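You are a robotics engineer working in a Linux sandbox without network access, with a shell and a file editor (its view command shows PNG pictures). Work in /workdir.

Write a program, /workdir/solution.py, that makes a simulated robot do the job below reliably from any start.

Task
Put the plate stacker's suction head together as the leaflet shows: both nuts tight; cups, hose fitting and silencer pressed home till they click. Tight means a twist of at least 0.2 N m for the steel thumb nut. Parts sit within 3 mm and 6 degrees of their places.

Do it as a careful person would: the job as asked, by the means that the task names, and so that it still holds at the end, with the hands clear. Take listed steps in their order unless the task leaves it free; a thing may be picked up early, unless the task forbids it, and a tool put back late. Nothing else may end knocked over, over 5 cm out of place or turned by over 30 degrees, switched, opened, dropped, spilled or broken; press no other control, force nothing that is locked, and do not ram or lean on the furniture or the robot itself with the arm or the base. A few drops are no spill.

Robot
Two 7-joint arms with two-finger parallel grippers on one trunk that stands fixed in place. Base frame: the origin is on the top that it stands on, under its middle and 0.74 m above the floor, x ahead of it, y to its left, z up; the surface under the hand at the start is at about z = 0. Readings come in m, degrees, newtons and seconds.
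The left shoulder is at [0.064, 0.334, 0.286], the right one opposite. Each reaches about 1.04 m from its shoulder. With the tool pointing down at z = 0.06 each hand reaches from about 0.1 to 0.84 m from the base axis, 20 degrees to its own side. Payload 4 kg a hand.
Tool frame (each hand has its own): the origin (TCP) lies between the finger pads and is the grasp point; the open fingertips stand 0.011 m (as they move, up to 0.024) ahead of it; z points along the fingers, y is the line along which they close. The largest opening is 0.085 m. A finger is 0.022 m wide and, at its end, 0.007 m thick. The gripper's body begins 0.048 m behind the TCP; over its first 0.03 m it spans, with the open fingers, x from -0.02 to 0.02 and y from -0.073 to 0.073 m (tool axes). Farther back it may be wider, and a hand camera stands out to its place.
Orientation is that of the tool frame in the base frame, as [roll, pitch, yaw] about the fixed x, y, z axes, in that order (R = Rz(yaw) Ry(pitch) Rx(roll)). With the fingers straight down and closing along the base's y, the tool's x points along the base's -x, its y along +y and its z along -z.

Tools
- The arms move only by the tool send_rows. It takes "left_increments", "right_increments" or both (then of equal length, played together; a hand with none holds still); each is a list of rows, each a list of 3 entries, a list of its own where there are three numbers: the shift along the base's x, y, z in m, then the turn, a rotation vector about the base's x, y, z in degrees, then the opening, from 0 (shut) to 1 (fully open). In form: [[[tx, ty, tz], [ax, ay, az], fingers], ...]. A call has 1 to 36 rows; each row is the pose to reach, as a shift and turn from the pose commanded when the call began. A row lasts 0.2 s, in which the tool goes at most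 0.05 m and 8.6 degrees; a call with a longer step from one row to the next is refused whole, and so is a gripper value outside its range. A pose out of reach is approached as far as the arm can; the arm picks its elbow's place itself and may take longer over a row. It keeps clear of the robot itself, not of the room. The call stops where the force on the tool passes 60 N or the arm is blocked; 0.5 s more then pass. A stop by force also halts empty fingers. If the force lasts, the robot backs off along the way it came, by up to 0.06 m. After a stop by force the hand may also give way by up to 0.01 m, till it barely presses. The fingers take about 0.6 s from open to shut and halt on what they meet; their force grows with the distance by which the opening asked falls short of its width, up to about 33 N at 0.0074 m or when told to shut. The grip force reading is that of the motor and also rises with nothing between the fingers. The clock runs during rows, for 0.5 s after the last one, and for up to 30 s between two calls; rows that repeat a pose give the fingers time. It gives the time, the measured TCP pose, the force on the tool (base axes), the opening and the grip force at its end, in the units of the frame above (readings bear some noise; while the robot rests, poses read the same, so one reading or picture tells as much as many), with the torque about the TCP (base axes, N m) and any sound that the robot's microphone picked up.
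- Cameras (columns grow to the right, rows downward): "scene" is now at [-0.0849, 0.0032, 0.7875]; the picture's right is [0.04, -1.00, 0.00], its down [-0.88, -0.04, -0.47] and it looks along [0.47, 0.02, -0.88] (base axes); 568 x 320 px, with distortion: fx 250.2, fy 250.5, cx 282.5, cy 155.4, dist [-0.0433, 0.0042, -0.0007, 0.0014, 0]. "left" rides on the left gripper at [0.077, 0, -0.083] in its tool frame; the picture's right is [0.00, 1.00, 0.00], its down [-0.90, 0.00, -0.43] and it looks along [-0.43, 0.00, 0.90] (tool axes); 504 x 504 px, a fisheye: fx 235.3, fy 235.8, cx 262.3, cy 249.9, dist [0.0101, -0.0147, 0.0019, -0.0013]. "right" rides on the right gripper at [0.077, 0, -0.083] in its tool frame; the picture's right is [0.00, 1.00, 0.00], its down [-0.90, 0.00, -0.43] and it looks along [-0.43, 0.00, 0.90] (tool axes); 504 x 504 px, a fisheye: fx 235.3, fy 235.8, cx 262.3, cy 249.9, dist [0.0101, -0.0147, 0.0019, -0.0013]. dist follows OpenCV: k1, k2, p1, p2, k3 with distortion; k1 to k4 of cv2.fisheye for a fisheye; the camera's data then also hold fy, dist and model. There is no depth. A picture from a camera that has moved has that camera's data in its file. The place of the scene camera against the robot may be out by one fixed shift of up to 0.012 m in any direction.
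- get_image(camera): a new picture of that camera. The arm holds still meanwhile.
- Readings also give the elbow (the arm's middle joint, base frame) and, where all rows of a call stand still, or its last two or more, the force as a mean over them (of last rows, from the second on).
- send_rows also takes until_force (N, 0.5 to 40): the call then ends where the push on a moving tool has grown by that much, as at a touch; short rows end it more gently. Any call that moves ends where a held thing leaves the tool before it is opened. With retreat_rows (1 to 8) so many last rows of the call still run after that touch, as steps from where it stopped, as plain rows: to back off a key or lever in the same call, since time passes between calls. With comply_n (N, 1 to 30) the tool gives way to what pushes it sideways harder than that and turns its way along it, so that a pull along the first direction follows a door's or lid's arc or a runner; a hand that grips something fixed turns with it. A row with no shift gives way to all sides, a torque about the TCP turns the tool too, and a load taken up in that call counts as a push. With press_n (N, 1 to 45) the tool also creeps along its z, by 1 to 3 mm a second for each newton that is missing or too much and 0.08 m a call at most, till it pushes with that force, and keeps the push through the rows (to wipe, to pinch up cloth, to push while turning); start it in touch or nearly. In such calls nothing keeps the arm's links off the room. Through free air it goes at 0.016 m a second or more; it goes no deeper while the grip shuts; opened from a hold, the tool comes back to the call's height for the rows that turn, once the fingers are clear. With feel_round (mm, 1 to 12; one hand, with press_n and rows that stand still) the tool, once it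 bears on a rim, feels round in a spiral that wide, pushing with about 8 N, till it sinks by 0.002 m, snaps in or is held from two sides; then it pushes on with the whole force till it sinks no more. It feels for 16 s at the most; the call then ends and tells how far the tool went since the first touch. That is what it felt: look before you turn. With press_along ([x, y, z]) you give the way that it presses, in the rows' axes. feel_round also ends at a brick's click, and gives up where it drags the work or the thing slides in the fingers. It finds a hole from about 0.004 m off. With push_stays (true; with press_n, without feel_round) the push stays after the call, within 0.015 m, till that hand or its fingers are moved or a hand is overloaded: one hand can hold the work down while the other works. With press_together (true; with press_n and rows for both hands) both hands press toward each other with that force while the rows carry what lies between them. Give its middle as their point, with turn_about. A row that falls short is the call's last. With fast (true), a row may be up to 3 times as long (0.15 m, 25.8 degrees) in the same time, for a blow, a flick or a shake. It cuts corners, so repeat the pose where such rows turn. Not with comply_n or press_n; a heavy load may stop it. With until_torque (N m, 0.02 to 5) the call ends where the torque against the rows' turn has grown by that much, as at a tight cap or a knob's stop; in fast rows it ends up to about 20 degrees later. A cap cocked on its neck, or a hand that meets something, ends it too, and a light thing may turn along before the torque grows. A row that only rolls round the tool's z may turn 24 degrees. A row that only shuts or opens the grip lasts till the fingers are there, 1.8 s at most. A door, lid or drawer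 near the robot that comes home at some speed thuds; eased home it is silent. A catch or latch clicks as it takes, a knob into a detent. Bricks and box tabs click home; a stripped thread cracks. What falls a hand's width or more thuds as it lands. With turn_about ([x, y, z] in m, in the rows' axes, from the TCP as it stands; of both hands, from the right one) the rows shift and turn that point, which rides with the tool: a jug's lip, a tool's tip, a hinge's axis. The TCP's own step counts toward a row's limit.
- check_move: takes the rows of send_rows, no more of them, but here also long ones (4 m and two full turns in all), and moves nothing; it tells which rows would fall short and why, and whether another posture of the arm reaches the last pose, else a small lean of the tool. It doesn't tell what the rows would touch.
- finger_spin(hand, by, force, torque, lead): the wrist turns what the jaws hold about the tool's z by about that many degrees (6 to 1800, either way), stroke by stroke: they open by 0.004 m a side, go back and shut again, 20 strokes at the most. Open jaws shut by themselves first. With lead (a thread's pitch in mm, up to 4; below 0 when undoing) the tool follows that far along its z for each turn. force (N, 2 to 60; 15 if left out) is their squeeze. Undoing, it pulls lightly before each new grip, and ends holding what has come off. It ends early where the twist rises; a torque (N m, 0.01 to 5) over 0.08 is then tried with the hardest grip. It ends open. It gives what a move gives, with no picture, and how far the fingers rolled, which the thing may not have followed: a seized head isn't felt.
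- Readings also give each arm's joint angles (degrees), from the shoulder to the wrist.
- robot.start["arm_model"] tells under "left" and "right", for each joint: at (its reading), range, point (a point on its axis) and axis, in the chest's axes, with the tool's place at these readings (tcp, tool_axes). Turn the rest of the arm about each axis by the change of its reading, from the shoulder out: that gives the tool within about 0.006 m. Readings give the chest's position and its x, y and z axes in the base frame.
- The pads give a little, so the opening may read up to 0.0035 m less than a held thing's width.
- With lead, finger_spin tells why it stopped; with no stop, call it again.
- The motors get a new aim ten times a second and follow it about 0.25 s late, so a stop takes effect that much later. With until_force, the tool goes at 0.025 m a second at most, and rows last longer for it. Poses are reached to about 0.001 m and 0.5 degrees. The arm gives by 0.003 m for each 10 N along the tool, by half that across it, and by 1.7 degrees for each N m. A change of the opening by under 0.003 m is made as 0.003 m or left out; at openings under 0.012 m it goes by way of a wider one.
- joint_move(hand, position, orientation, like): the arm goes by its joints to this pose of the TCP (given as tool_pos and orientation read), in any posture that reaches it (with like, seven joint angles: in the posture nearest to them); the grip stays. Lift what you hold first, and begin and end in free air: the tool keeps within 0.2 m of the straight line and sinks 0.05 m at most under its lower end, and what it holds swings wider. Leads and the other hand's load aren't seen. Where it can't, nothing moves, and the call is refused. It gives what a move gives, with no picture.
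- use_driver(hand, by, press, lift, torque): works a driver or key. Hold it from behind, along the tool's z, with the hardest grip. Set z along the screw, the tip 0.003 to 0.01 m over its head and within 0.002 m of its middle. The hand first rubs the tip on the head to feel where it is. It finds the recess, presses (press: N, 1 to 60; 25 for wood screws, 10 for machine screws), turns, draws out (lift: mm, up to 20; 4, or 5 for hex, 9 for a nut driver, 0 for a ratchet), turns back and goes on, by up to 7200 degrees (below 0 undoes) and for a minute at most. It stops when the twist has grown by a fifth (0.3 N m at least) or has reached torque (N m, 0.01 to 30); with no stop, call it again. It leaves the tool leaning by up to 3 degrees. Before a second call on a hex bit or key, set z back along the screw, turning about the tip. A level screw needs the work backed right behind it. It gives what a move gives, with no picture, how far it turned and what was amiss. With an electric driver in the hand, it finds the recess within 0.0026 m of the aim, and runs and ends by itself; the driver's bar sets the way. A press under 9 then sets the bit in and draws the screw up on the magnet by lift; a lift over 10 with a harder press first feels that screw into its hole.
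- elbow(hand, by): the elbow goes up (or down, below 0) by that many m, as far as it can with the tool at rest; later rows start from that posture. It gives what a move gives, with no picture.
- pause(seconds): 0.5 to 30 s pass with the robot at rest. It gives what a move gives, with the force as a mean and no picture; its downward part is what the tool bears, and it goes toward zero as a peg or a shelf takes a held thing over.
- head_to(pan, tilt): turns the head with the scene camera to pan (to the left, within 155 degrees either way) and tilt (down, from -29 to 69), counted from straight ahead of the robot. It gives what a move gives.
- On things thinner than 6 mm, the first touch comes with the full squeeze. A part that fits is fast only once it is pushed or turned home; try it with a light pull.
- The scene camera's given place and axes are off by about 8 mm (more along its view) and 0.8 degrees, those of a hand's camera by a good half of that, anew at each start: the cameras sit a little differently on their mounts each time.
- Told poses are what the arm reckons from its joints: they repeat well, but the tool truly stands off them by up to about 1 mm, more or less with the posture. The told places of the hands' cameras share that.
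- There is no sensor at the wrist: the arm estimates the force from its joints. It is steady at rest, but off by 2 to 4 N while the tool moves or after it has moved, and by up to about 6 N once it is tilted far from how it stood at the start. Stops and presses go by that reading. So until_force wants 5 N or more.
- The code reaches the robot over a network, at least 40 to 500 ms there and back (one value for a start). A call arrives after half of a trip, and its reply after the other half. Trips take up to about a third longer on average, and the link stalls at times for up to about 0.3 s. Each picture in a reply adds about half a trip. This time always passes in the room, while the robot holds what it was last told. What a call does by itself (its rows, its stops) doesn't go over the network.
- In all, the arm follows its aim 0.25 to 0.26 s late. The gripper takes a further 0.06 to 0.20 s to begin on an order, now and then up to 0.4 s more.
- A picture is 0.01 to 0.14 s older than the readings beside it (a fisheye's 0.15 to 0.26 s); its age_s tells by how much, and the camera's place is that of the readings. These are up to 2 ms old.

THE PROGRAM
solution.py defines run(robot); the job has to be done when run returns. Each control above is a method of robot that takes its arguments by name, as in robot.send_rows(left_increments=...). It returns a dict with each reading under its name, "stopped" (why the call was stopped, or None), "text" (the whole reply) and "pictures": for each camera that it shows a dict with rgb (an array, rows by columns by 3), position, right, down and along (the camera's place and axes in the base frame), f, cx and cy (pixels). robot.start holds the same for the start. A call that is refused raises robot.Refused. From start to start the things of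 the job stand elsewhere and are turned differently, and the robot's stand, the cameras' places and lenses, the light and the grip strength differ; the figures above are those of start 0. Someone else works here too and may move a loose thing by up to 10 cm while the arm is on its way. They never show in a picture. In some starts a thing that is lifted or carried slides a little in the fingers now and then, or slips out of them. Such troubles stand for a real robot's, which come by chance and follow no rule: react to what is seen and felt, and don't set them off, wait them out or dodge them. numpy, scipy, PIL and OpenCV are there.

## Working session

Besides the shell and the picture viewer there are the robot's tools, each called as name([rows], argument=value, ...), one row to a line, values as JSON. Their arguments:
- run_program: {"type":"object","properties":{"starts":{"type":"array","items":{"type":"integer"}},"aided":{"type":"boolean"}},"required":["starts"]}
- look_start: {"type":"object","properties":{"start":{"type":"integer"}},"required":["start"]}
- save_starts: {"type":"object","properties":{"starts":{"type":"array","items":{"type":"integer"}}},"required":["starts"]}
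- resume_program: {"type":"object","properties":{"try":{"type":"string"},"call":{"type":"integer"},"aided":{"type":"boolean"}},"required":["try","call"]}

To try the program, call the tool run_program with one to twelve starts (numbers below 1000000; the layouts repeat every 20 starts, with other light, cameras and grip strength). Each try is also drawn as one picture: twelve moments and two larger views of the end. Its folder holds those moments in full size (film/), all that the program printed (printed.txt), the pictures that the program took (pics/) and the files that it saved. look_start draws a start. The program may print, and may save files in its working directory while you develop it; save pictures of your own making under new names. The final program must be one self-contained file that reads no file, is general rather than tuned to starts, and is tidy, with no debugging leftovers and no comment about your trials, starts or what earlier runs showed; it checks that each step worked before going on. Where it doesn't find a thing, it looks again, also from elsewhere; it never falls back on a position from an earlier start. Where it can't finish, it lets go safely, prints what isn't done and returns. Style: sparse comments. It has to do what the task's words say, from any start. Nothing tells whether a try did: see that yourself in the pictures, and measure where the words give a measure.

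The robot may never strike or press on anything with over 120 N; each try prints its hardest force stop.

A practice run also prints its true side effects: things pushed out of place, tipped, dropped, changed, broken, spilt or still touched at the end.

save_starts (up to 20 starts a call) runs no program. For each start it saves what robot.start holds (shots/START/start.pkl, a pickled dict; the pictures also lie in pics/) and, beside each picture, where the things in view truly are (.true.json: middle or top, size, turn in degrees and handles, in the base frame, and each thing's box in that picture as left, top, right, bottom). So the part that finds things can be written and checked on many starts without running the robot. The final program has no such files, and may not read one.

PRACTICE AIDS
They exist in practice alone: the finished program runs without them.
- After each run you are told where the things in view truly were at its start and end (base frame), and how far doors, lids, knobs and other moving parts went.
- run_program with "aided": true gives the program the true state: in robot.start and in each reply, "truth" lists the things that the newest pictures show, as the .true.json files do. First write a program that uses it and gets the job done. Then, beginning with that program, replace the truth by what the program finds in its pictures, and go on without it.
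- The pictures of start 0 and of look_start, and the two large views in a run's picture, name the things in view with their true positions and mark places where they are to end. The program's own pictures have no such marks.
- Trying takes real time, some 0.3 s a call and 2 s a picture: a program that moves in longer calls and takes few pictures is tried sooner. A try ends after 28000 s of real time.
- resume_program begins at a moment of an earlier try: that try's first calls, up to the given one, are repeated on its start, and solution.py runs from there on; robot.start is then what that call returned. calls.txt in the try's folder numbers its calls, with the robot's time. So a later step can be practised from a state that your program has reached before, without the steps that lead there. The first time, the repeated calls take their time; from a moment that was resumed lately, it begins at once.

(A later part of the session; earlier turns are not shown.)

```bash
cd /workdir && wc -l src/* && cat src/e2_parts.py src/e3_sight.py
```

```text
    84 src/a_geometry.py
    82 src/b_kinematics.py
   161 src/c_shapes.py
   153 src/d_camera.py
    87 src/e1_station.py
   201 src/e2_parts.py
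   366 src/e3_sight.py
    98 src/f_arm.py
   329 src/g_cell.py
   196 src/h_planner.py
   318 src/i_steps.py
  2075 total


# ---------------------------------------------------------------- the parts

class Grasp:
    """The tool's pose in a part's frame and the part's width between the pads."""

    def __init__(self, tool, width, cost=0.0):
        self.tool, self.width, self.cost, self.short = tool, width, cost, 0.0
        self.corners = tool([(a, b * (width / 2 + 0.007), fingertip(width)) for a in (-0.011, 0.011) for b in (-1, 1)])
        self.low = self.corners[:, 2].min()


def tool_at(R, height, width, x, depth):
    """The tool's pose that has this height of a part's axis depth mm into the pads and x mm off their middle."""
    return Pose(height * EZ - R @ (x * MM, 0, fingertip(width) - depth * MM), R)


def between_pads(tool, width, heights):
    line = tool.local(heights[:, None] * EZ)
    return (np.abs(line[:, 0]) < 0.0105) & (line[:, 2] < fingertip(width) - 0.0005)


class Kind:
    """A turned part. Its outline lists (radius, height, skin up to the next point) in mm from foot to top.

    To seat it, the pads take it at one of the tilts between the heights of zone and stay above floor.
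    In its seat it is sunk that deep. A soft part gives under each pad.
    """
    rolls = range(0, 360, 15)

    def __init__(self, name, outline, zone, width, sunk=0, floor=-99, bore=0, give=0,
                 tilts=(0, 15, -15, 30, -30, 40, 50, 60, -45, -60)):
        self.name, self.zone, self.width, self.tilts = name, np.array(zone) * MM, width * MM, tilts
        self.sunk, self.floor, self.bore, self.give = sunk * MM, floor * MM, bore * MM, give * MM
        self.outline = np.array(outline)[:, :2] * MM
        self.length = self.outline[-1, 1]
        self.sections = [(a, b, point[2]) for a, b, point in zip(self.outline, self.outline[1:], outline) if b[1] > a[1]]
        self.body = [rod(a[1] * EZ, b[1] * EZ, max(a[0], b[0]), skin) for a, b, skin in self.sections]
        self.core = [rod(a[1] * EZ, b[1] * EZ, min(a[0], b[0]) - 0.0002) for a, b, _ in self.sections]
        self.pieces = np.array([np.vstack([circle(z * EZ, r, 16)[0] for r, z in (a, b)]) for a, b, _ in self.sections])

    @property
    def size(self):
        """How far it reaches from its middle."""
        return np.linalg.norm(self.pieces - self.length / 2 * EZ, axis=-1).max()

    def rests(self):
        """The ways it can rest on a level top, as poses about its middle."""
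        r, z = self.outline.T
        centre = np.average((z[1:] + z[:-1]) / 2, weights=(r[1:] + r[:-1]) ** 2 * np.diff(z))
        pitch = min(np.radians(np.arange(-25, 25.1, 0.5)), key=lambda a: (r * np.cos(a) - (z - centre) * np.sin(a)).max())
        lying = [about_z(yaw) @ (np.cos(pitch), 0, np.sin(pitch)) for yaw in range(0, 360, 15)]
        return [self.resting(frame_of(axis)) for axis in (EZ, -EZ, *lying)]

    def steady_rests(self):
        """The upright and the lying rests in which it may be set down."""
        upright = [rest for rest in self.rests() if rest.axis[2] > 0.9 and self.outline[0, 0] > 0.006]
        lying = [rest for rest in self.rests() if abs(rest.axis[2]) < 0.9]
        return upright[::3], lying[::2]

    def tipped(self, rest):
        """The pose, on the way from standing on its head, from which it falls into a lying rest."""
        return self.resting(frame_of(unit(rest.axis * (1, 1, 0)) - 0.3 * EZ))

    def resting(self, R):
        pose = Pose(-R[:, 2] * self.length / 2, R)
        r, z = self.outline.T
        return pose.shifted(-(pose.p[2] + z * R[2, 2] - r * np.hypot(*R[:2, 2])).min() * EZ)

    def edges(self, eye):
        """Rims and side outlines as seen from eye, in the part's own frame."""
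        curves = [circle(z * EZ, r, int(r / 0.0003)) for r, z in self.outline]
        curves += [circle(z * EZ, self.bore, 14) for z in (0, self.length) if self.bore]
        for (r0, z0), (r1, z1), _ in self.sections:
            cosine = (r0 + (r1 - r0) / (z1 - z0) * (eye[2] - z0)) / np.hypot(*eye[:2])
            for side in (1, -1) if abs(cosine) < 0.9 and z1 - z0 > 0.003 else ():
                out = turn(side * np.arccos(cosine) * EZ) @ unit(eye * (1, 1, 0))
                curves.append(stroke(r0 * out + z0 * EZ, r1 * out + z1 * EZ, int((z1 - z0) / 0.0015)))
        return joined(curves)

    @functools.cache
    def seating_grasps(self):
        """Per tilt a list of grasps across the zone, best first. Some have to let go short of the seat."""
        choices, span = [], np.ptp(self.zone)
        for tilt in self.tilts:
            found = []
            for x, depth in itertools.product(range(-10, 11, 2), range(15)):
                grasp = Grasp(tool_at(attitude(0, tilt), self.zone.mean(), self.width, x, depth), self.width)
                contact = between_pads(grasp.tool, self.width, np.linspace(*self.zone, 40)).mean() * span
                grasp.short = max(0.0, self.sunk + 0.0012 - grasp.low)
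                grasp.cost = ((tilt / 50) ** 2 * (1 if tilt > 0 else 1.6) + abs(tilt) / 50 + abs(x) / 20 + depth / 1000
                              + grasp.short / 0.008 + 2 * (1 - min(1.0, contact / min(span - 0.002, 0.018))))
                if contact > min(0.007, 0.7 * span) and grasp.low > self.floor and grasp.short <= max(0.6 * self.sunk, 0):
                    found.append(grasp)
            choices.append(sorted(found, key=lambda grasp: grasp.cost))
        return choices

    @functools.cache
    def staging_grasps(self):
        """Lists of grasps anywhere across the part or on its ends, for setting it down again."""
        choices, heights = [], np.arange(0.0005, self.length, 0.001)
        radii = np.interp(heights, self.outline[:, 1], self.outline[:, 0])
        skin = np.vstack([circle(z * EZ, r, 24)[0] for r, z in zip(radii, heights)])
        for tilt, height in itertools.product((0, *range(30, 151, 15), *range(-30, -151, -30)), heights[3::4]):
            R, found = attitude(0, tilt), []
            for x, depth in itertools.product((0, 6, -6) if self.length < 0.025 else (0,), range(10, 0, -1)):
                held = radii[between_pads(tool_at(R, height, self.width, x, depth), self.width, heights)]
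                contact, width = (held > held.max() - 0.001 - self.give).sum(), 2 * held.max()
                tool = tool_at(R, height, width, x, depth)
                aside, across, ahead = tool.local(skin).T
                widest = across[(np.abs(aside) < 0.0118) & (ahead < fingertip(width) + 0.0008)].max()
                if contact > 5 and widest < width / 2 + 0.0006 + self.give:
                    cost = 2 * (1 - min(1.0, contact / 9)) + 100 * (self.width - width) + 20 * abs(height - self.zone.mean())
                    found.append(Grasp(tool, width, max(cost, 0) + 0.01 * abs(depth - 6) + 0.04 * abs(x)))
            choices.append(sorted(found, key=lambda grasp: grasp.cost))
        for lean in (0, 20, -20):
            R = attitude(0, 90) @ about_z(90) @ turn(np.radians(lean) * EY)
            tools = [tool_at(R, self.length / 2, self.length, 0, depth) for depth in range(8, 1, -1)]
            choices.append([Grasp(tool, self.length, 1.2) for tool in tools])
        return choices


class Plate(Kind):
    rolls = (0, 180)

    def __init__(self):
        super().__init__('keeper plate', [(28, 0, STEEL), (28, 6, STEEL)], zone=(0, 6), width=56, sunk=-8, tilts=(0,))
        self.body = self.core = [block((-94, 94), (-28, 28), (0, 6), DARK)]
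        self.pieces = np.array([block((x, x + 47), (-28, 28), (0, 6)).surface(1) for x in range(-94, 94, 47)])
        self.sections = self.sections * len(self.pieces)

    def rests(self):
        return [Pose(R=about_z(yaw)) for yaw in range(0, 180, 5)]

    def staging_grasps(self):
        return self.seating_grasps()

    def edges(self, eye):
        top = self.length * (eye[2] > 0)
        holes = [circle((y, x, top), r, 18) for places, r in ((BORES, 0.00575), (STUDS, 0.0045)) for x, y in places]
        return joined(rectangle(0.094, 0.028, top, 0.004) + holes)


FILTER = Kind('dust filter', [(9.5, 0, DARK), (11, 2, DARK), (11, 4, PLEATS), (11, 28, DARK), (11, 38, DARK)],
              zone=(26, 38), width=22, sunk=24)
BUSH = Kind('guide bush', [(8, 0, BRASS), (8, 23, BRASS), (11, 23, BRASS), (11, 32, BRASS)],
            zone=(23, 32), width=22, sunk=23, bore=4.4)
STEM = Kind('plunger stem', [(4, 0, STEEL), (4, 26, STEEL), (8, 26, STEEL), (8, 30, STEEL), (5, 30, STEEL), (5, 55, STEEL),
                             (3.25, 55, STEEL), (3.25, 65, STEEL)], zone=(33, 55), width=10, sunk=26, floor=32)
NUT = Kind('thumb nut', [(8, 0, STEEL), (8, 4, STEEL), (12.7, 4, STEEL), (12.7, 15, STEEL)],
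           zone=(4, 15), width=25, bore=4, tilts=(0,))
CUP = Kind('suction cup', [(8, 0, RED), (8, 9, RED), (12, 13, RED), (10, 17, RED), (14, 22, RED)],
           zone=(12, 22), width=28, give=5, tilts=(0,))
FITTING = Kind('hose fitting', [(5, 0, STEEL), (5, 12.5, STEEL), (7.5, 12.5, STEEL), (7.5, 21, BLUE), (8.3, 21, BLUE),
                                (8.3, 37, BLUE)], zone=(21, 37), width=16.6, sunk=12.5)
SILENCER = Kind('silencer', [(5, 0, BRASS), (5, 12.5, BRASS), (8, 12.5, BRASS), (8, 24, BRONZE), (7.5, 24, BRONZE),
                             (4.5, 44, BRONZE)], zone=(12.5, 24), width=16, sunk=12.5)
PLATE = Plate()
STOCK = {FILTER: 1, BUSH: 4, STEM: 4, PLATE: 1, NUT: 2, CUP: 4, FITTING: 1, SILENCER: 1}
GREY = [NUT, FILTER, STEM]
ALIKE = {kind: kinds for kinds in ([BUSH, SILENCER], GREY, [CUP], [FITTING], [PLATE]) for kind in kinds}


class Part:
    """Its pose has the origin at the middle of the foot and z toward the top.

    A sure part needs no closer look, a fixed one counts as scenery, and one that is askew leans on something.
    """

    def __init__(self, kind, pose, sure=False):
        self.kind, self.pose, self.sure = kind, pose, sure
        self.range, self.fixed, self.askew = np.inf, False, False

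    @property
    def middle(self):
        return self.pose(self.kind.length / 2 * EZ)

    @property
    def upright(self):
        return self.pose.axis[2] > 0.95

    @property
    def racked(self):
        return self.kind is STEM and self.upright and self.sure

    @property
    def grounded(self):
        """Its pose, raised where a measurement has put it into the table."""
        return self.pose.shifted(-min(self.pose(self.kind.pieces)[..., 2].min(), 0) * EZ)

    def shapes(self):
        return [shape.placed(self.pose) for shape in self.kind.body]

    def surface(self, spacing):
        return np.vstack([shape.surface(spacing) for shape in self.shapes()])

    def moved(self, v):
        """The pose after a shift and a turn about the part's middle."""
        R = turn(v[3:6])
        return Pose(self.middle + v[:3] + R @ (self.pose.p - self.middle), R @ self.pose.R)


# ---------------------------------------------------------------- finding parts

# Per skin: weight, mean and spread of log brightness, log red/green and log blue/green, all relative to the table.
LOOKS = {
    TABLE: [(3.0, (0, 0, 0), (0.08, 0.016, 0.022))],
    SHADE: [(0.4, (-0.35, 0.005, -0.01), (0.2, 0.025, 0.04))],
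    STEEL: [(0.6, (-0.1, -0.085, 0.19), (0.42, 0.03, 0.05)), (0.4, (-0.55, -0.02, 0.05), (0.28, 0.035, 0.07))],
    DARK: [(1.0, (-0.95, -0.06, 0.16), (0.35, 0.04, 0.08)), (0.3, (-1.8, 0, 0.05), (0.5, 0.1, 0.2))],
    PLEATS: [(0.5, (-0.2, -0.03, 0.08), (0.3, 0.022, 0.04))],
    BRASS: [(0.6, (-0.3, 0.14, -0.7), (0.35, 0.06, 0.22)), (0.4, (-1.1, 0.24, -1.0), (0.5, 0.13, 0.38))],
    BRONZE: [(0.5, (-0.5, 0.22, -0.3), (0.3, 0.07, 0.11))],
    BLUE: [(1.0, (-0.55, -0.55, 0.68), (0.4, 0.16, 0.16))],
    RED: [(1.0, (-0.65, 0.74, -0.4), (0.45, 0.16, 0.22))],
}
MAY_SHOW = [(TABLE, SHADE, 1), (STEEL, SHADE, 1), (STEEL, DARK, 0.6), (STEEL, PLEATS, 0.5), (DARK, STEEL, 0.3),
            (PLEATS, SHADE, 0.5), (PLEATS, STEEL, 0.3), (BRASS, BRONZE, 0.4), (BRONZE, BRASS, 0.2)]
PASSES_FOR = {TABLE: [TABLE], STEEL: [STEEL, DARK, BLUE, PLEATS, TABLE], BLUE: [BLUE, DARK], DARK: [DARK, STEEL],
              PLEATS: [PLEATS, STEEL, DARK], BRASS: [BRASS, BRONZE, DARK], BRONZE: [BRONZE, BRASS],
              RED: [RED, BRONZE, DARK], HOLE: [STEEL, DARK, BLUE, PLEATS, TABLE],
              PAPER: list(range(SHADE)), OTHER: list(range(SHADE))}
RANGE = 0.4


def grown(mask, by):
    return cv2.dilate(mask.astype(np.uint8), cv2.getStructuringElement(cv2.MORPH_ELLIPSE, (2 * by + 1,) * 2)) > 0


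def backdrop(view, shapes):
    """Per pixel the distance to the nearest of the shapes, its skin, and whether that is a raised level top."""
    h, w = view.rgb.shape[:2]
    uv = np.stack(np.meshgrid(np.arange(0.5, w, 2), np.arange(0.5, h, 2)), -1)
    rays = view.rays(uv)
    depth, skin = np.full(uv.shape[:2], 9.0, np.float32), np.full(uv.shape[:2], OTHER, np.uint8)
    for shape in shapes + view.robot:
        away, size = shape.pose.p - view.cam.p, np.linalg.norm(shape.half)
        i = np.nonzero(rays @ away > (np.sqrt(away @ away - size ** 2) if away @ away > size ** 2 else -np.inf))
        far = shape.hit(view.cam.p, rays[i])
        skin[i] = np.where(far < depth[i], shape.skin, skin[i])
        depth[i] = np.minimum(far, depth[i])
    skin[~view.inside(uv, 3)], depth[~view.inside(uv, 3)] = OTHER, 0
    height = np.float32(view.cam.p[2] + depth * rays[..., 2])
    level = np.uint8((cv2.morphologyEx(height, cv2.MORPH_GRADIENT, np.ones((3, 3))) < 5e-5) & (height > 0.01))
    return [cv2.resize(layer, (w, h), interpolation=cv2.INTER_NEAREST) for layer in (depth, skin, level)]


def bare_tops(view, tops):
    """How likely each pixel of the steel tops shows nothing but the top, whose shine changes smoothly; nan elsewhere."""
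    light, bare = np.log(view.rgb + 4).mean(-1), np.full(tops.shape, np.nan, np.float32)
    _, labels, stats, _ = cv2.connectedComponentsWithStats(np.uint8(tops))
    for label in 1 + np.flatnonzero(stats[1:, 4] > 800):
        at = np.nonzero(labels == label)
        y, x = ((axis - axis.mean()) / 100 for axis in at)
        terms = np.column_stack([x ** a * y ** b for a in range(4) for b in range(4 - a)])
        off = light[at] - np.median(light[at])
        for scale in (0.3, 0.15, 0.08, 0.05):
            weighted = terms.T / (1 + (off / scale) ** 2) ** 2
            off = light[at] - terms @ np.linalg.solve(weighted @ terms + 0.01 * np.eye(10), weighted @ light[at])
        bare[at] = np.maximum(np.exp(-0.5 * (off / 0.08) ** 2), 0.5 * np.exp(-0.5 * (off / 0.28) ** 2) * (off < 0))
    return bare


def skin_odds(view, table):
    """How likely each pixel shows each skin, with the light taken from the table around it."""
    log = np.log(view.rgb + 4)
    colour = np.dstack([log.mean(-1), log[..., 0] - log[..., 1], log[..., 2] - log[..., 1]])
    colour -= np.median(colour[table], 0)
    plain = np.float32(table & (np.abs(colour) < (0.45, 0.04, 0.055)).all(-1))[..., None]
< truncated lines 283-298 >
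...ppraise(view, shapes, keen=False):
    """Notes in the view how much each pixel speaks for each skin and against what the shapes would show there.

    A keen look also notices steel on steel tops, but shadows there with it.
    """
    view.depth, skin, level = backdrop(view, shapes)
    table = (skin == TABLE) & (view.depth < 0.6)
    odds = skin_odds(view, table if table.sum() > 500 else skin < PAPER)
    near = {s: grown(skin == s, 7 if s == OTHER else 2) for s in PASSES_FOR}
    passes = np.zeros(odds.shape, bool)
    for s, mask in near.items():
        passes[PASSES_FOR[s]] |= mask
    passes[[STEEL, DARK, PLEATS]] |= near[BLUE] & near[TABLE]
    bare = bare_tops(view, (level > 0) & np.isin(skin, (STEEL, DARK)) & ~near[OTHER] & keen)
    expected = np.where(passes, odds, 0).max(0) * np.nan_to_num(bare, nan=1)
    odds[[STEEL, DARK, PLEATS]] *= 1 - 0.7 * np.nan_to_num(bare) ** 2
    view.gain = np.float16(np.log(odds + 0.05) - np.log(expected + 0.05))
    view.gain[:, skin >= PAPER] = 0
    view.table = np.float16(odds[TABLE])
    return view


def paint(view, kind, pose):
    """The pixels that the part would cover in the picture, and their skins."""
    uv = view.project(pose(kind.pieces))
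    corner = np.floor(uv.min((0, 1))).astype(int)
    w, h = np.ceil(uv.max((0, 1))).astype(int) - corner + 1
    patch = np.zeros((h, w), np.uint8)
    eye = pose.local(view.cam.p)[2]
    for i in np.argsort([-abs((a[1] + b[1]) / 2 - eye) for a, b, _ in kind.sections]):
        cv2.fillConvexPoly(patch, cv2.convexHull(np.int32((uv[i] - corner) * 16)), kind.sections[i][2], shift=4)
    rows, columns = np.nonzero(patch)
    return rows + corner[1], columns + corner[0], patch[rows, columns]


def evidence(view, kind, pose, shifts, taken=None):
    """The gain of each pixel of the part for each shift of it; nan where it is hidden."""
    middle = pose(kind.length / 2 * EZ)
    rows, columns, skins = paint(view, kind, pose)
    thin = 1 + len(rows) // 500
    du, dv = np.int32(np.round(view.project(middle + shifts) - view.project(middle))).T
    h, w = view.depth.shape
    at = np.clip(rows[::thin] + dv[:, None], 0, h - 1), np.clip(columns[::thin] + du[:, None], 0, w - 1)
    gain = np.float32(view.gain[skins[::thin], at[0], at[1]])
    hidden = view.depth[at] < np.linalg.norm(middle - view.cam.p) - 0.6 * np.abs(kind.pieces).max() - 0.005
    return np.where(hidden if taken is None else hidden | taken[at], np.nan, gain), thin


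def support(views, kind, pose, shifts, taken):
    total = np.zeros(len(shifts))
    for view in views:
        gain, thin = evidence(view, kind, pose, shifts, taken.get(view))
        total += np.nansum(gain, 1) * thin
    return total


def verdict(view, part):
    """Whether the part shows where it is believed to be: its mean gain, or None where the view cannot tell."""
    if not watching([view], part.middle):
        return None
    gain = evidence(view, part.kind, part.pose, grid(0.002, 0.001))[0]
    gain = gain[np.nansum(gain, 1).argmax()]
    telling = np.abs(np.nan_to_num(gain)) > 0.5
    return float(gain[telling].mean()) if telling.mean() > 0.4 else None


def watching(views, point):
    found = []
    for view in views:
        uv, far = view.project(point), np.linalg.norm(point - view.cam.p)
        if far < RANGE and view.inside(uv, 15) and view.depth[int(uv[1]), int(uv[0])] > far - 0.02:
            found.append(view)
    return found


def witnesses(views, part):
    """The newest view, and the three nearest of the others that show something at the part's place."""
    near = sorted(watching(views[1:], part.middle), key=lambda view: np.linalg.norm(view.cam.p - part.middle))
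    return views[:1] + list(itertools.islice((view for view in near if (verdict(view, part) or 0) > -1), 3))


def covered(view, parts):
    mask = np.zeros(view.depth.shape, bool)
    for part in parts:
        if view.inside(view.project(part.middle), -80):
            rows, columns, _ = paint(view, part.kind, part.pose)
            mask[np.clip(rows, 0, mask.shape[0] - 1), np.clip(columns, 0, mask.shape[1] - 1)] = True
    return mask


def blobs(view, parts):
    """Patches that neither the station nor a known part accounts for: their ray, area and share of each skin."""
    odd = (view.gain[1:].max(0) > 1.5) & ~grown(covered(view, parts), 3) & (view.depth < RANGE)
    odd = cv2.morphologyEx(np.uint8(odd), cv2.MORPH_CLOSE, np.ones((3, 3), np.uint8))
    odd = cv2.morphologyEx(odd, cv2.MORPH_OPEN, np.ones((3, 3), np.uint8))
    _, labels, stats, centres = cv2.connectedComponentsWithStats(odd)
    for i in 1 + np.argsort(-stats[1:, 4]):
        mask = labels == i
        area = stats[i, 4] * (np.median(view.depth[mask]) / view.f[0]) ** 2
        if area > 1.1e-4:
            yield view.rays(centres[i]), area, np.bincount(view.gain[1:, mask].argmax(0) + 1, minlength=8) / mask.sum()


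def levels(fixtures, point):
    """Heights of the tops under and next to a point."""
    rays = unit(np.array([(x, y, -1) for x in (-0.004, 0, 0.004) for y in (-0.004, 0, 0.004)]))
    tops = 2 + np.min([s.hit(np.r_[point[:2], 2], rays) for s in fixtures if s.skin < PAPER], 0) * rays[:, 2]
    return {round(z, 3) for z in tops if -0.01 < z < 0.12}


def rests_along(view, ray, kinds, fixtures, taken):
    """Resting parts that may account for what the view shows along the ray: a few of each sort, the best first."""
    def at_height(z):
        return view.cam.p + ray * (z - view.cam.p[2]) / min(ray[2], -0.1)

    floors = [z for z in set().union(*(levels(fixtures, at_height(z)) for z in np.arange(0.01, 0.13, 0.019)))
              if z in levels(fixtures, at_height(z + 0.012))]
    guesses, kept, counts = [], [], collections.Counter()
    for kind in kinds:
        shifts = grid(0.07, 0.005) if kind is PLATE else grid(0.014, 0.002)
        for rest, z in itertools.product(kind.rests(), floors + [0.012] * (kind is PLATE)):
            pose = rest.shifted(at_height(z + rest(kind.length / 2 * EZ)[2]) * (1, 1, 0) + z * EZ)
            total = support([view], kind, pose, shifts, taken)
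            guesses.append((total.max(), Part(kind, pose.shifted(shifts[total.argmax()]))))
    guesses.sort(key=lambda guess: -guess[0])
    for total, part in guesses:
        sort = part.kind, round(part.pose.axis[2])
        counts[sort] += 1
        if counts[sort] <= 4 and total > 0.3 * guesses[0][0]:
            kept.append(part)
    return kept


def identify(views, ray, kinds, fixtures, others):
    """The resting part that best accounts for what the first view shows along the ray; kinds holds their odds."""
    taken = {views[0]: covered(views[0], others)}
    guesses = rests_along(views[0], ray, kinds, fixtures, taken)
    if not guesses:
        return None
    views = witnesses(views, guesses[0])
    taken.update({view: covered(view, others) for view in views[1:]})
    part = max(guesses, key=lambda part: score(views, part, taken) * kinds[part.kind] * (1 if part.upright else 0.9))
    part.range = min(np.linalg.norm(view.cam.p - part.middle) for view in views) if len(views) > 2 else RANGE
    return part if part.kind not in GREY or any(sharpness(view, part) > 0.55 for view in views) else None


def scrutinise(views, suspect, kinds, fixtures, others):
    """The part, at rest or leaning, that views from several sides show at the suspect's place, if there is one."""
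    taken = {view: covered(view, others) for view in views}
    shapes = fixtures + [shape for other in others for shape in other.shapes()]
    guesses = [suspect] + rests_along(views[0], unit(suspect.middle - views[0].cam.p), kinds, fixtures, taken)
    guesses.sort(key=lambda part: -settle(views, part, taken))
    for kind in {part.kind for part in guesses}:
        guesses += unrested(views, next(part for part in guesses if part.kind is kind), taken)
    merits = {}
    for part in guesses:
        share = refine(views, part, shapes)
        points = part.surface(0.004)
        gaps = [clearance(shapes, points[:, None])] + [-s.distance(points) for s in fixtures if s.skin == HOLE]
        sunk = min(np.max(gaps, 0).min() + 0.0015, 0)
        colour = support(views, part.kind, part.pose, np.zeros((1, 3)), taken)[0]
        area = sum(len(paint(view, part.kind, part.pose)[0]) for view in views)
        if share + min(colour / area, 0.8) / 2 > 0.76 and sunk > -0.004:
            merits[part] = colour * share * np.exp(sunk / 0.006) * (0.88 if part.askew else 1)
    return max(merits, key=merits.get, default=None)


def unrested(views, part, taken):
    """The part at the heights and leans that the views back best, whatever may hold it there."""
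    kind, ray = part.kind, unit(part.middle - views[0].cam.p)
    along = [ray * (z - part.middle[2]) / ray[2] for z in np.arange(0.005, 0.135, 0.005)]
    shifts = (grid(0.004, 0.004)[:, None] + along).reshape(-1, 3)
    limit = np.radians(40 if kind is PLATE else 180)
    poses = [part.moved(np.r_[0, 0, 0, part.pose.R @ v]) for v in grid(limit, limit / 8) if np.linalg.norm(v) < 1.01 * limit]
    totals = np.array([support(views, kind, pose, shifts, taken) for pose in poses])
    found = []
    for i in np.argsort(-totals.max(1)):
        if len(found) < 3 and all(angle(poses[i].axis, other.pose.axis) > 50 for other in found):
            found.append(Part(kind, poses[i].shifted(shifts[totals[i].argmax()])))
    for part, (turned, step) in itertools.product(found, ((8, 0.002), (4, 0.001), (2, 0.001), (2, 0.001))):
        shifts = grid(2 * step, step, np.arange(-2, 3) * step)
        turns = grid(1, 1, (-1, 0, 1) if kind is PLATE else (0,)) * np.radians(turned) * (0.5 if kind is PLATE else 1)
        poses = [part.moved(np.r_[0, 0, 0, part.pose.R @ v]) for v in turns]
        totals = np.array([support(views, kind, pose, shifts, taken) for pose in poses])
        i, k = np.unravel_index(totals.argmax(), totals.shape)
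        part.pose, part.askew = poses[i].shifted(shifts[k]), True
    return found


def settle(views, part, taken):
    """Shifts and turns the part on its support to where the views back it best."""
    for reach, yaws in ((0.006, (0,)), (0.002, (0, -7, 7)), (0.001, (0, -3, 3))):
        shifts = grid(reach, 0.001)
        level = abs(part.pose.axis[2]) > 0.99 and part.kind is not PLATE
        turns = np.radians(yaws[:1 if level else 3]) * (0.3 if part.kind is PLATE else 1)
        poses = [part.moved(np.r_[0, 0, 0, 0, 0, yaw]) for yaw in turns]
        totals = np.array([support(views, part.kind, pose, shifts, taken) for pose in poses])
        i, k = np.unravel_index(totals.argmax(), totals.shape)
        part.pose = poses[i].shifted(shifts[k])
    return totals.max()


def sharpness(view, part):
    """How much of the part's outline lies on edges of the picture, from 0 to 1."""
    points, tangents = part_edges(view, part.kind, part.pose, [])
    if len(points) < 10:
        return 0.5
    steps = view.steps(*view.normals(part.pose(points), tangents @ part.pose.R.T), np.array([-0.7, 0, 0.7])).max(1)
    return float((steps / (steps + 8)).mean())


def score(views, part, taken):
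    return settle(views, part, taken) * np.mean([sharpness(view, part) for view in views]) ** 3


def likely_kinds(area, shares):
    kinds = [BUSH, SILENCER] * int(shares[BRASS] + shares[BRONZE] > 0.25) + [CUP] * int(shares[RED] > 0.25)
    kinds += [FITTING] * int(shares[BLUE] > 0.15) + GREY * int(shares[[STEEL, DARK, PLEATS]].sum() > 0.6 and area < 0.0025)
    return kinds + [PLATE] * int(area > 0.0016 and shares[[STEEL, DARK]].sum() > 0.7)


def part_edges(view, kind, pose, shapes):
    points, tangents = kind.edges(pose.local(view.cam.p))
    seen = view.in_sight(pose(points), shapes) & view.in_sight(pose(points), [s.placed(pose) for s in kind.core], 0.0004)
    return points[seen], tangents[seen]


def refine(views, part, shapes, spread=None, reaches=(3, 2, 1.5)):
    """Fits the part's outline to the views; all but the first may be off by a little. Returns the share that fits."""
    def place(v, i):
        return part.moved(v).shifted(v[3 + 3 * i:6 + 3 * i] * (i > 0)), views[i].cam

    if spread is None:
        spread = np.r_[0.002, 0.002, 0.002 if part.askew else 0.0005, np.radians([4 if part.askew else 0.4] * 2 + [4])]
    spread = np.r_[spread, [0.0005] * 3 * (len(views) - 1)]
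    v, share = fit_edges(views, place, lambda v, i: part_edges(views[i], part.kind, place(v, i)[0], shapes),
                         np.zeros(len(spread)), spread, reaches)
    part.pose = part.moved(v)
    return share


def measure(views, part, others, shapes):
    views = witnesses(views, part)
    if not part.askew and not part.racked:
        settle(views, part, {view: covered(view, others) for view in views})
    return refine(views[:3], part, shapes)


def shows_at(view, part, shapes):
    """Whether the part's outline shows in the picture at its height, give or take a little."""
    trial = Part(part.kind, part.pose)
    share = refine([view], trial, shapes, np.r_[0.0007, 0.0007, 0.002, np.radians([1, 1, 0.3])], (2.5, 1.5))
    return share > 0.45 and np.linalg.norm(trial.middle - part.middle) < 0.0022


def bar_offset(view, station, shapes):
    """How far the bar shows from where it is reckoned to be; this takes out the error of the arm's posture."""
    visible = station_edges(view, station, bar_outline(), shapes)
    v, share = fit_edges([view], lambda v, i: (station.shifted(v), view.cam), lambda v, i: visible, np.zeros(3),
                         [0.001] * 3, (2.5, 1.5))
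    return v if share > 0.5 and len(visible[0]) > 40 else np.zeros(3)


def find_leaflet(views, station):
    """The middle of the leaflet's lower edge: there is table in front of it and beside it, but not on it."""
    slope = turn(np.radians(30) * EY)
    edge = [(0, y, 0.004) for y in np.linspace(-0.2, 0.2, 21)]
    sides = np.array([(0, y, z) for y in (-0.21, 0.21) for z in np.linspace(0.01, 0.08, 8)])
    inner = np.vstack([np.add(edge, 0.004 * EZ), sides * (1, 0.975, 1)]) @ slope.T
    outer = np.vstack([np.add(edge, -0.008 * EX), (sides * (1, 1.025, 1)) @ slope.T])
    pose, best = station * Pose((0.24, 0, 0)), 0.0
    for shifts, yaws in ((grid(0.12, 0.008), range(-16, 17, 2)), (grid(0.008, 0.002), (-1, -0.5, 0, 0.5, 1))):
        scores = np.zeros((len(yaws), len(shifts)))
        for view, (i, yaw) in itertools.product(views, enumerate(yaws)):
            turned = Pose(pose.p, about_z(yaw) @ pose.R)
            table = np.float32(view.table) * (view.depth > 0.12) * (view.depth < 2)
            clear = np.float32(view.depth > 0.12)
            a, b = (view.project(turned(points) + shifts[:, None]) for points in (outer, inner))
            scores[i] += ((sample(table, a) - sample(table, b)) * sample(clear, a) * sample(clear, b)).sum(1)
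        i, k = np.unravel_index(scores.argmax(), scores.shape)
        pose, best = Pose(pose.p + shifts[k], about_z(yaws[i]) @ pose.R), scores.max()
    return pose if best > 25 else None
```

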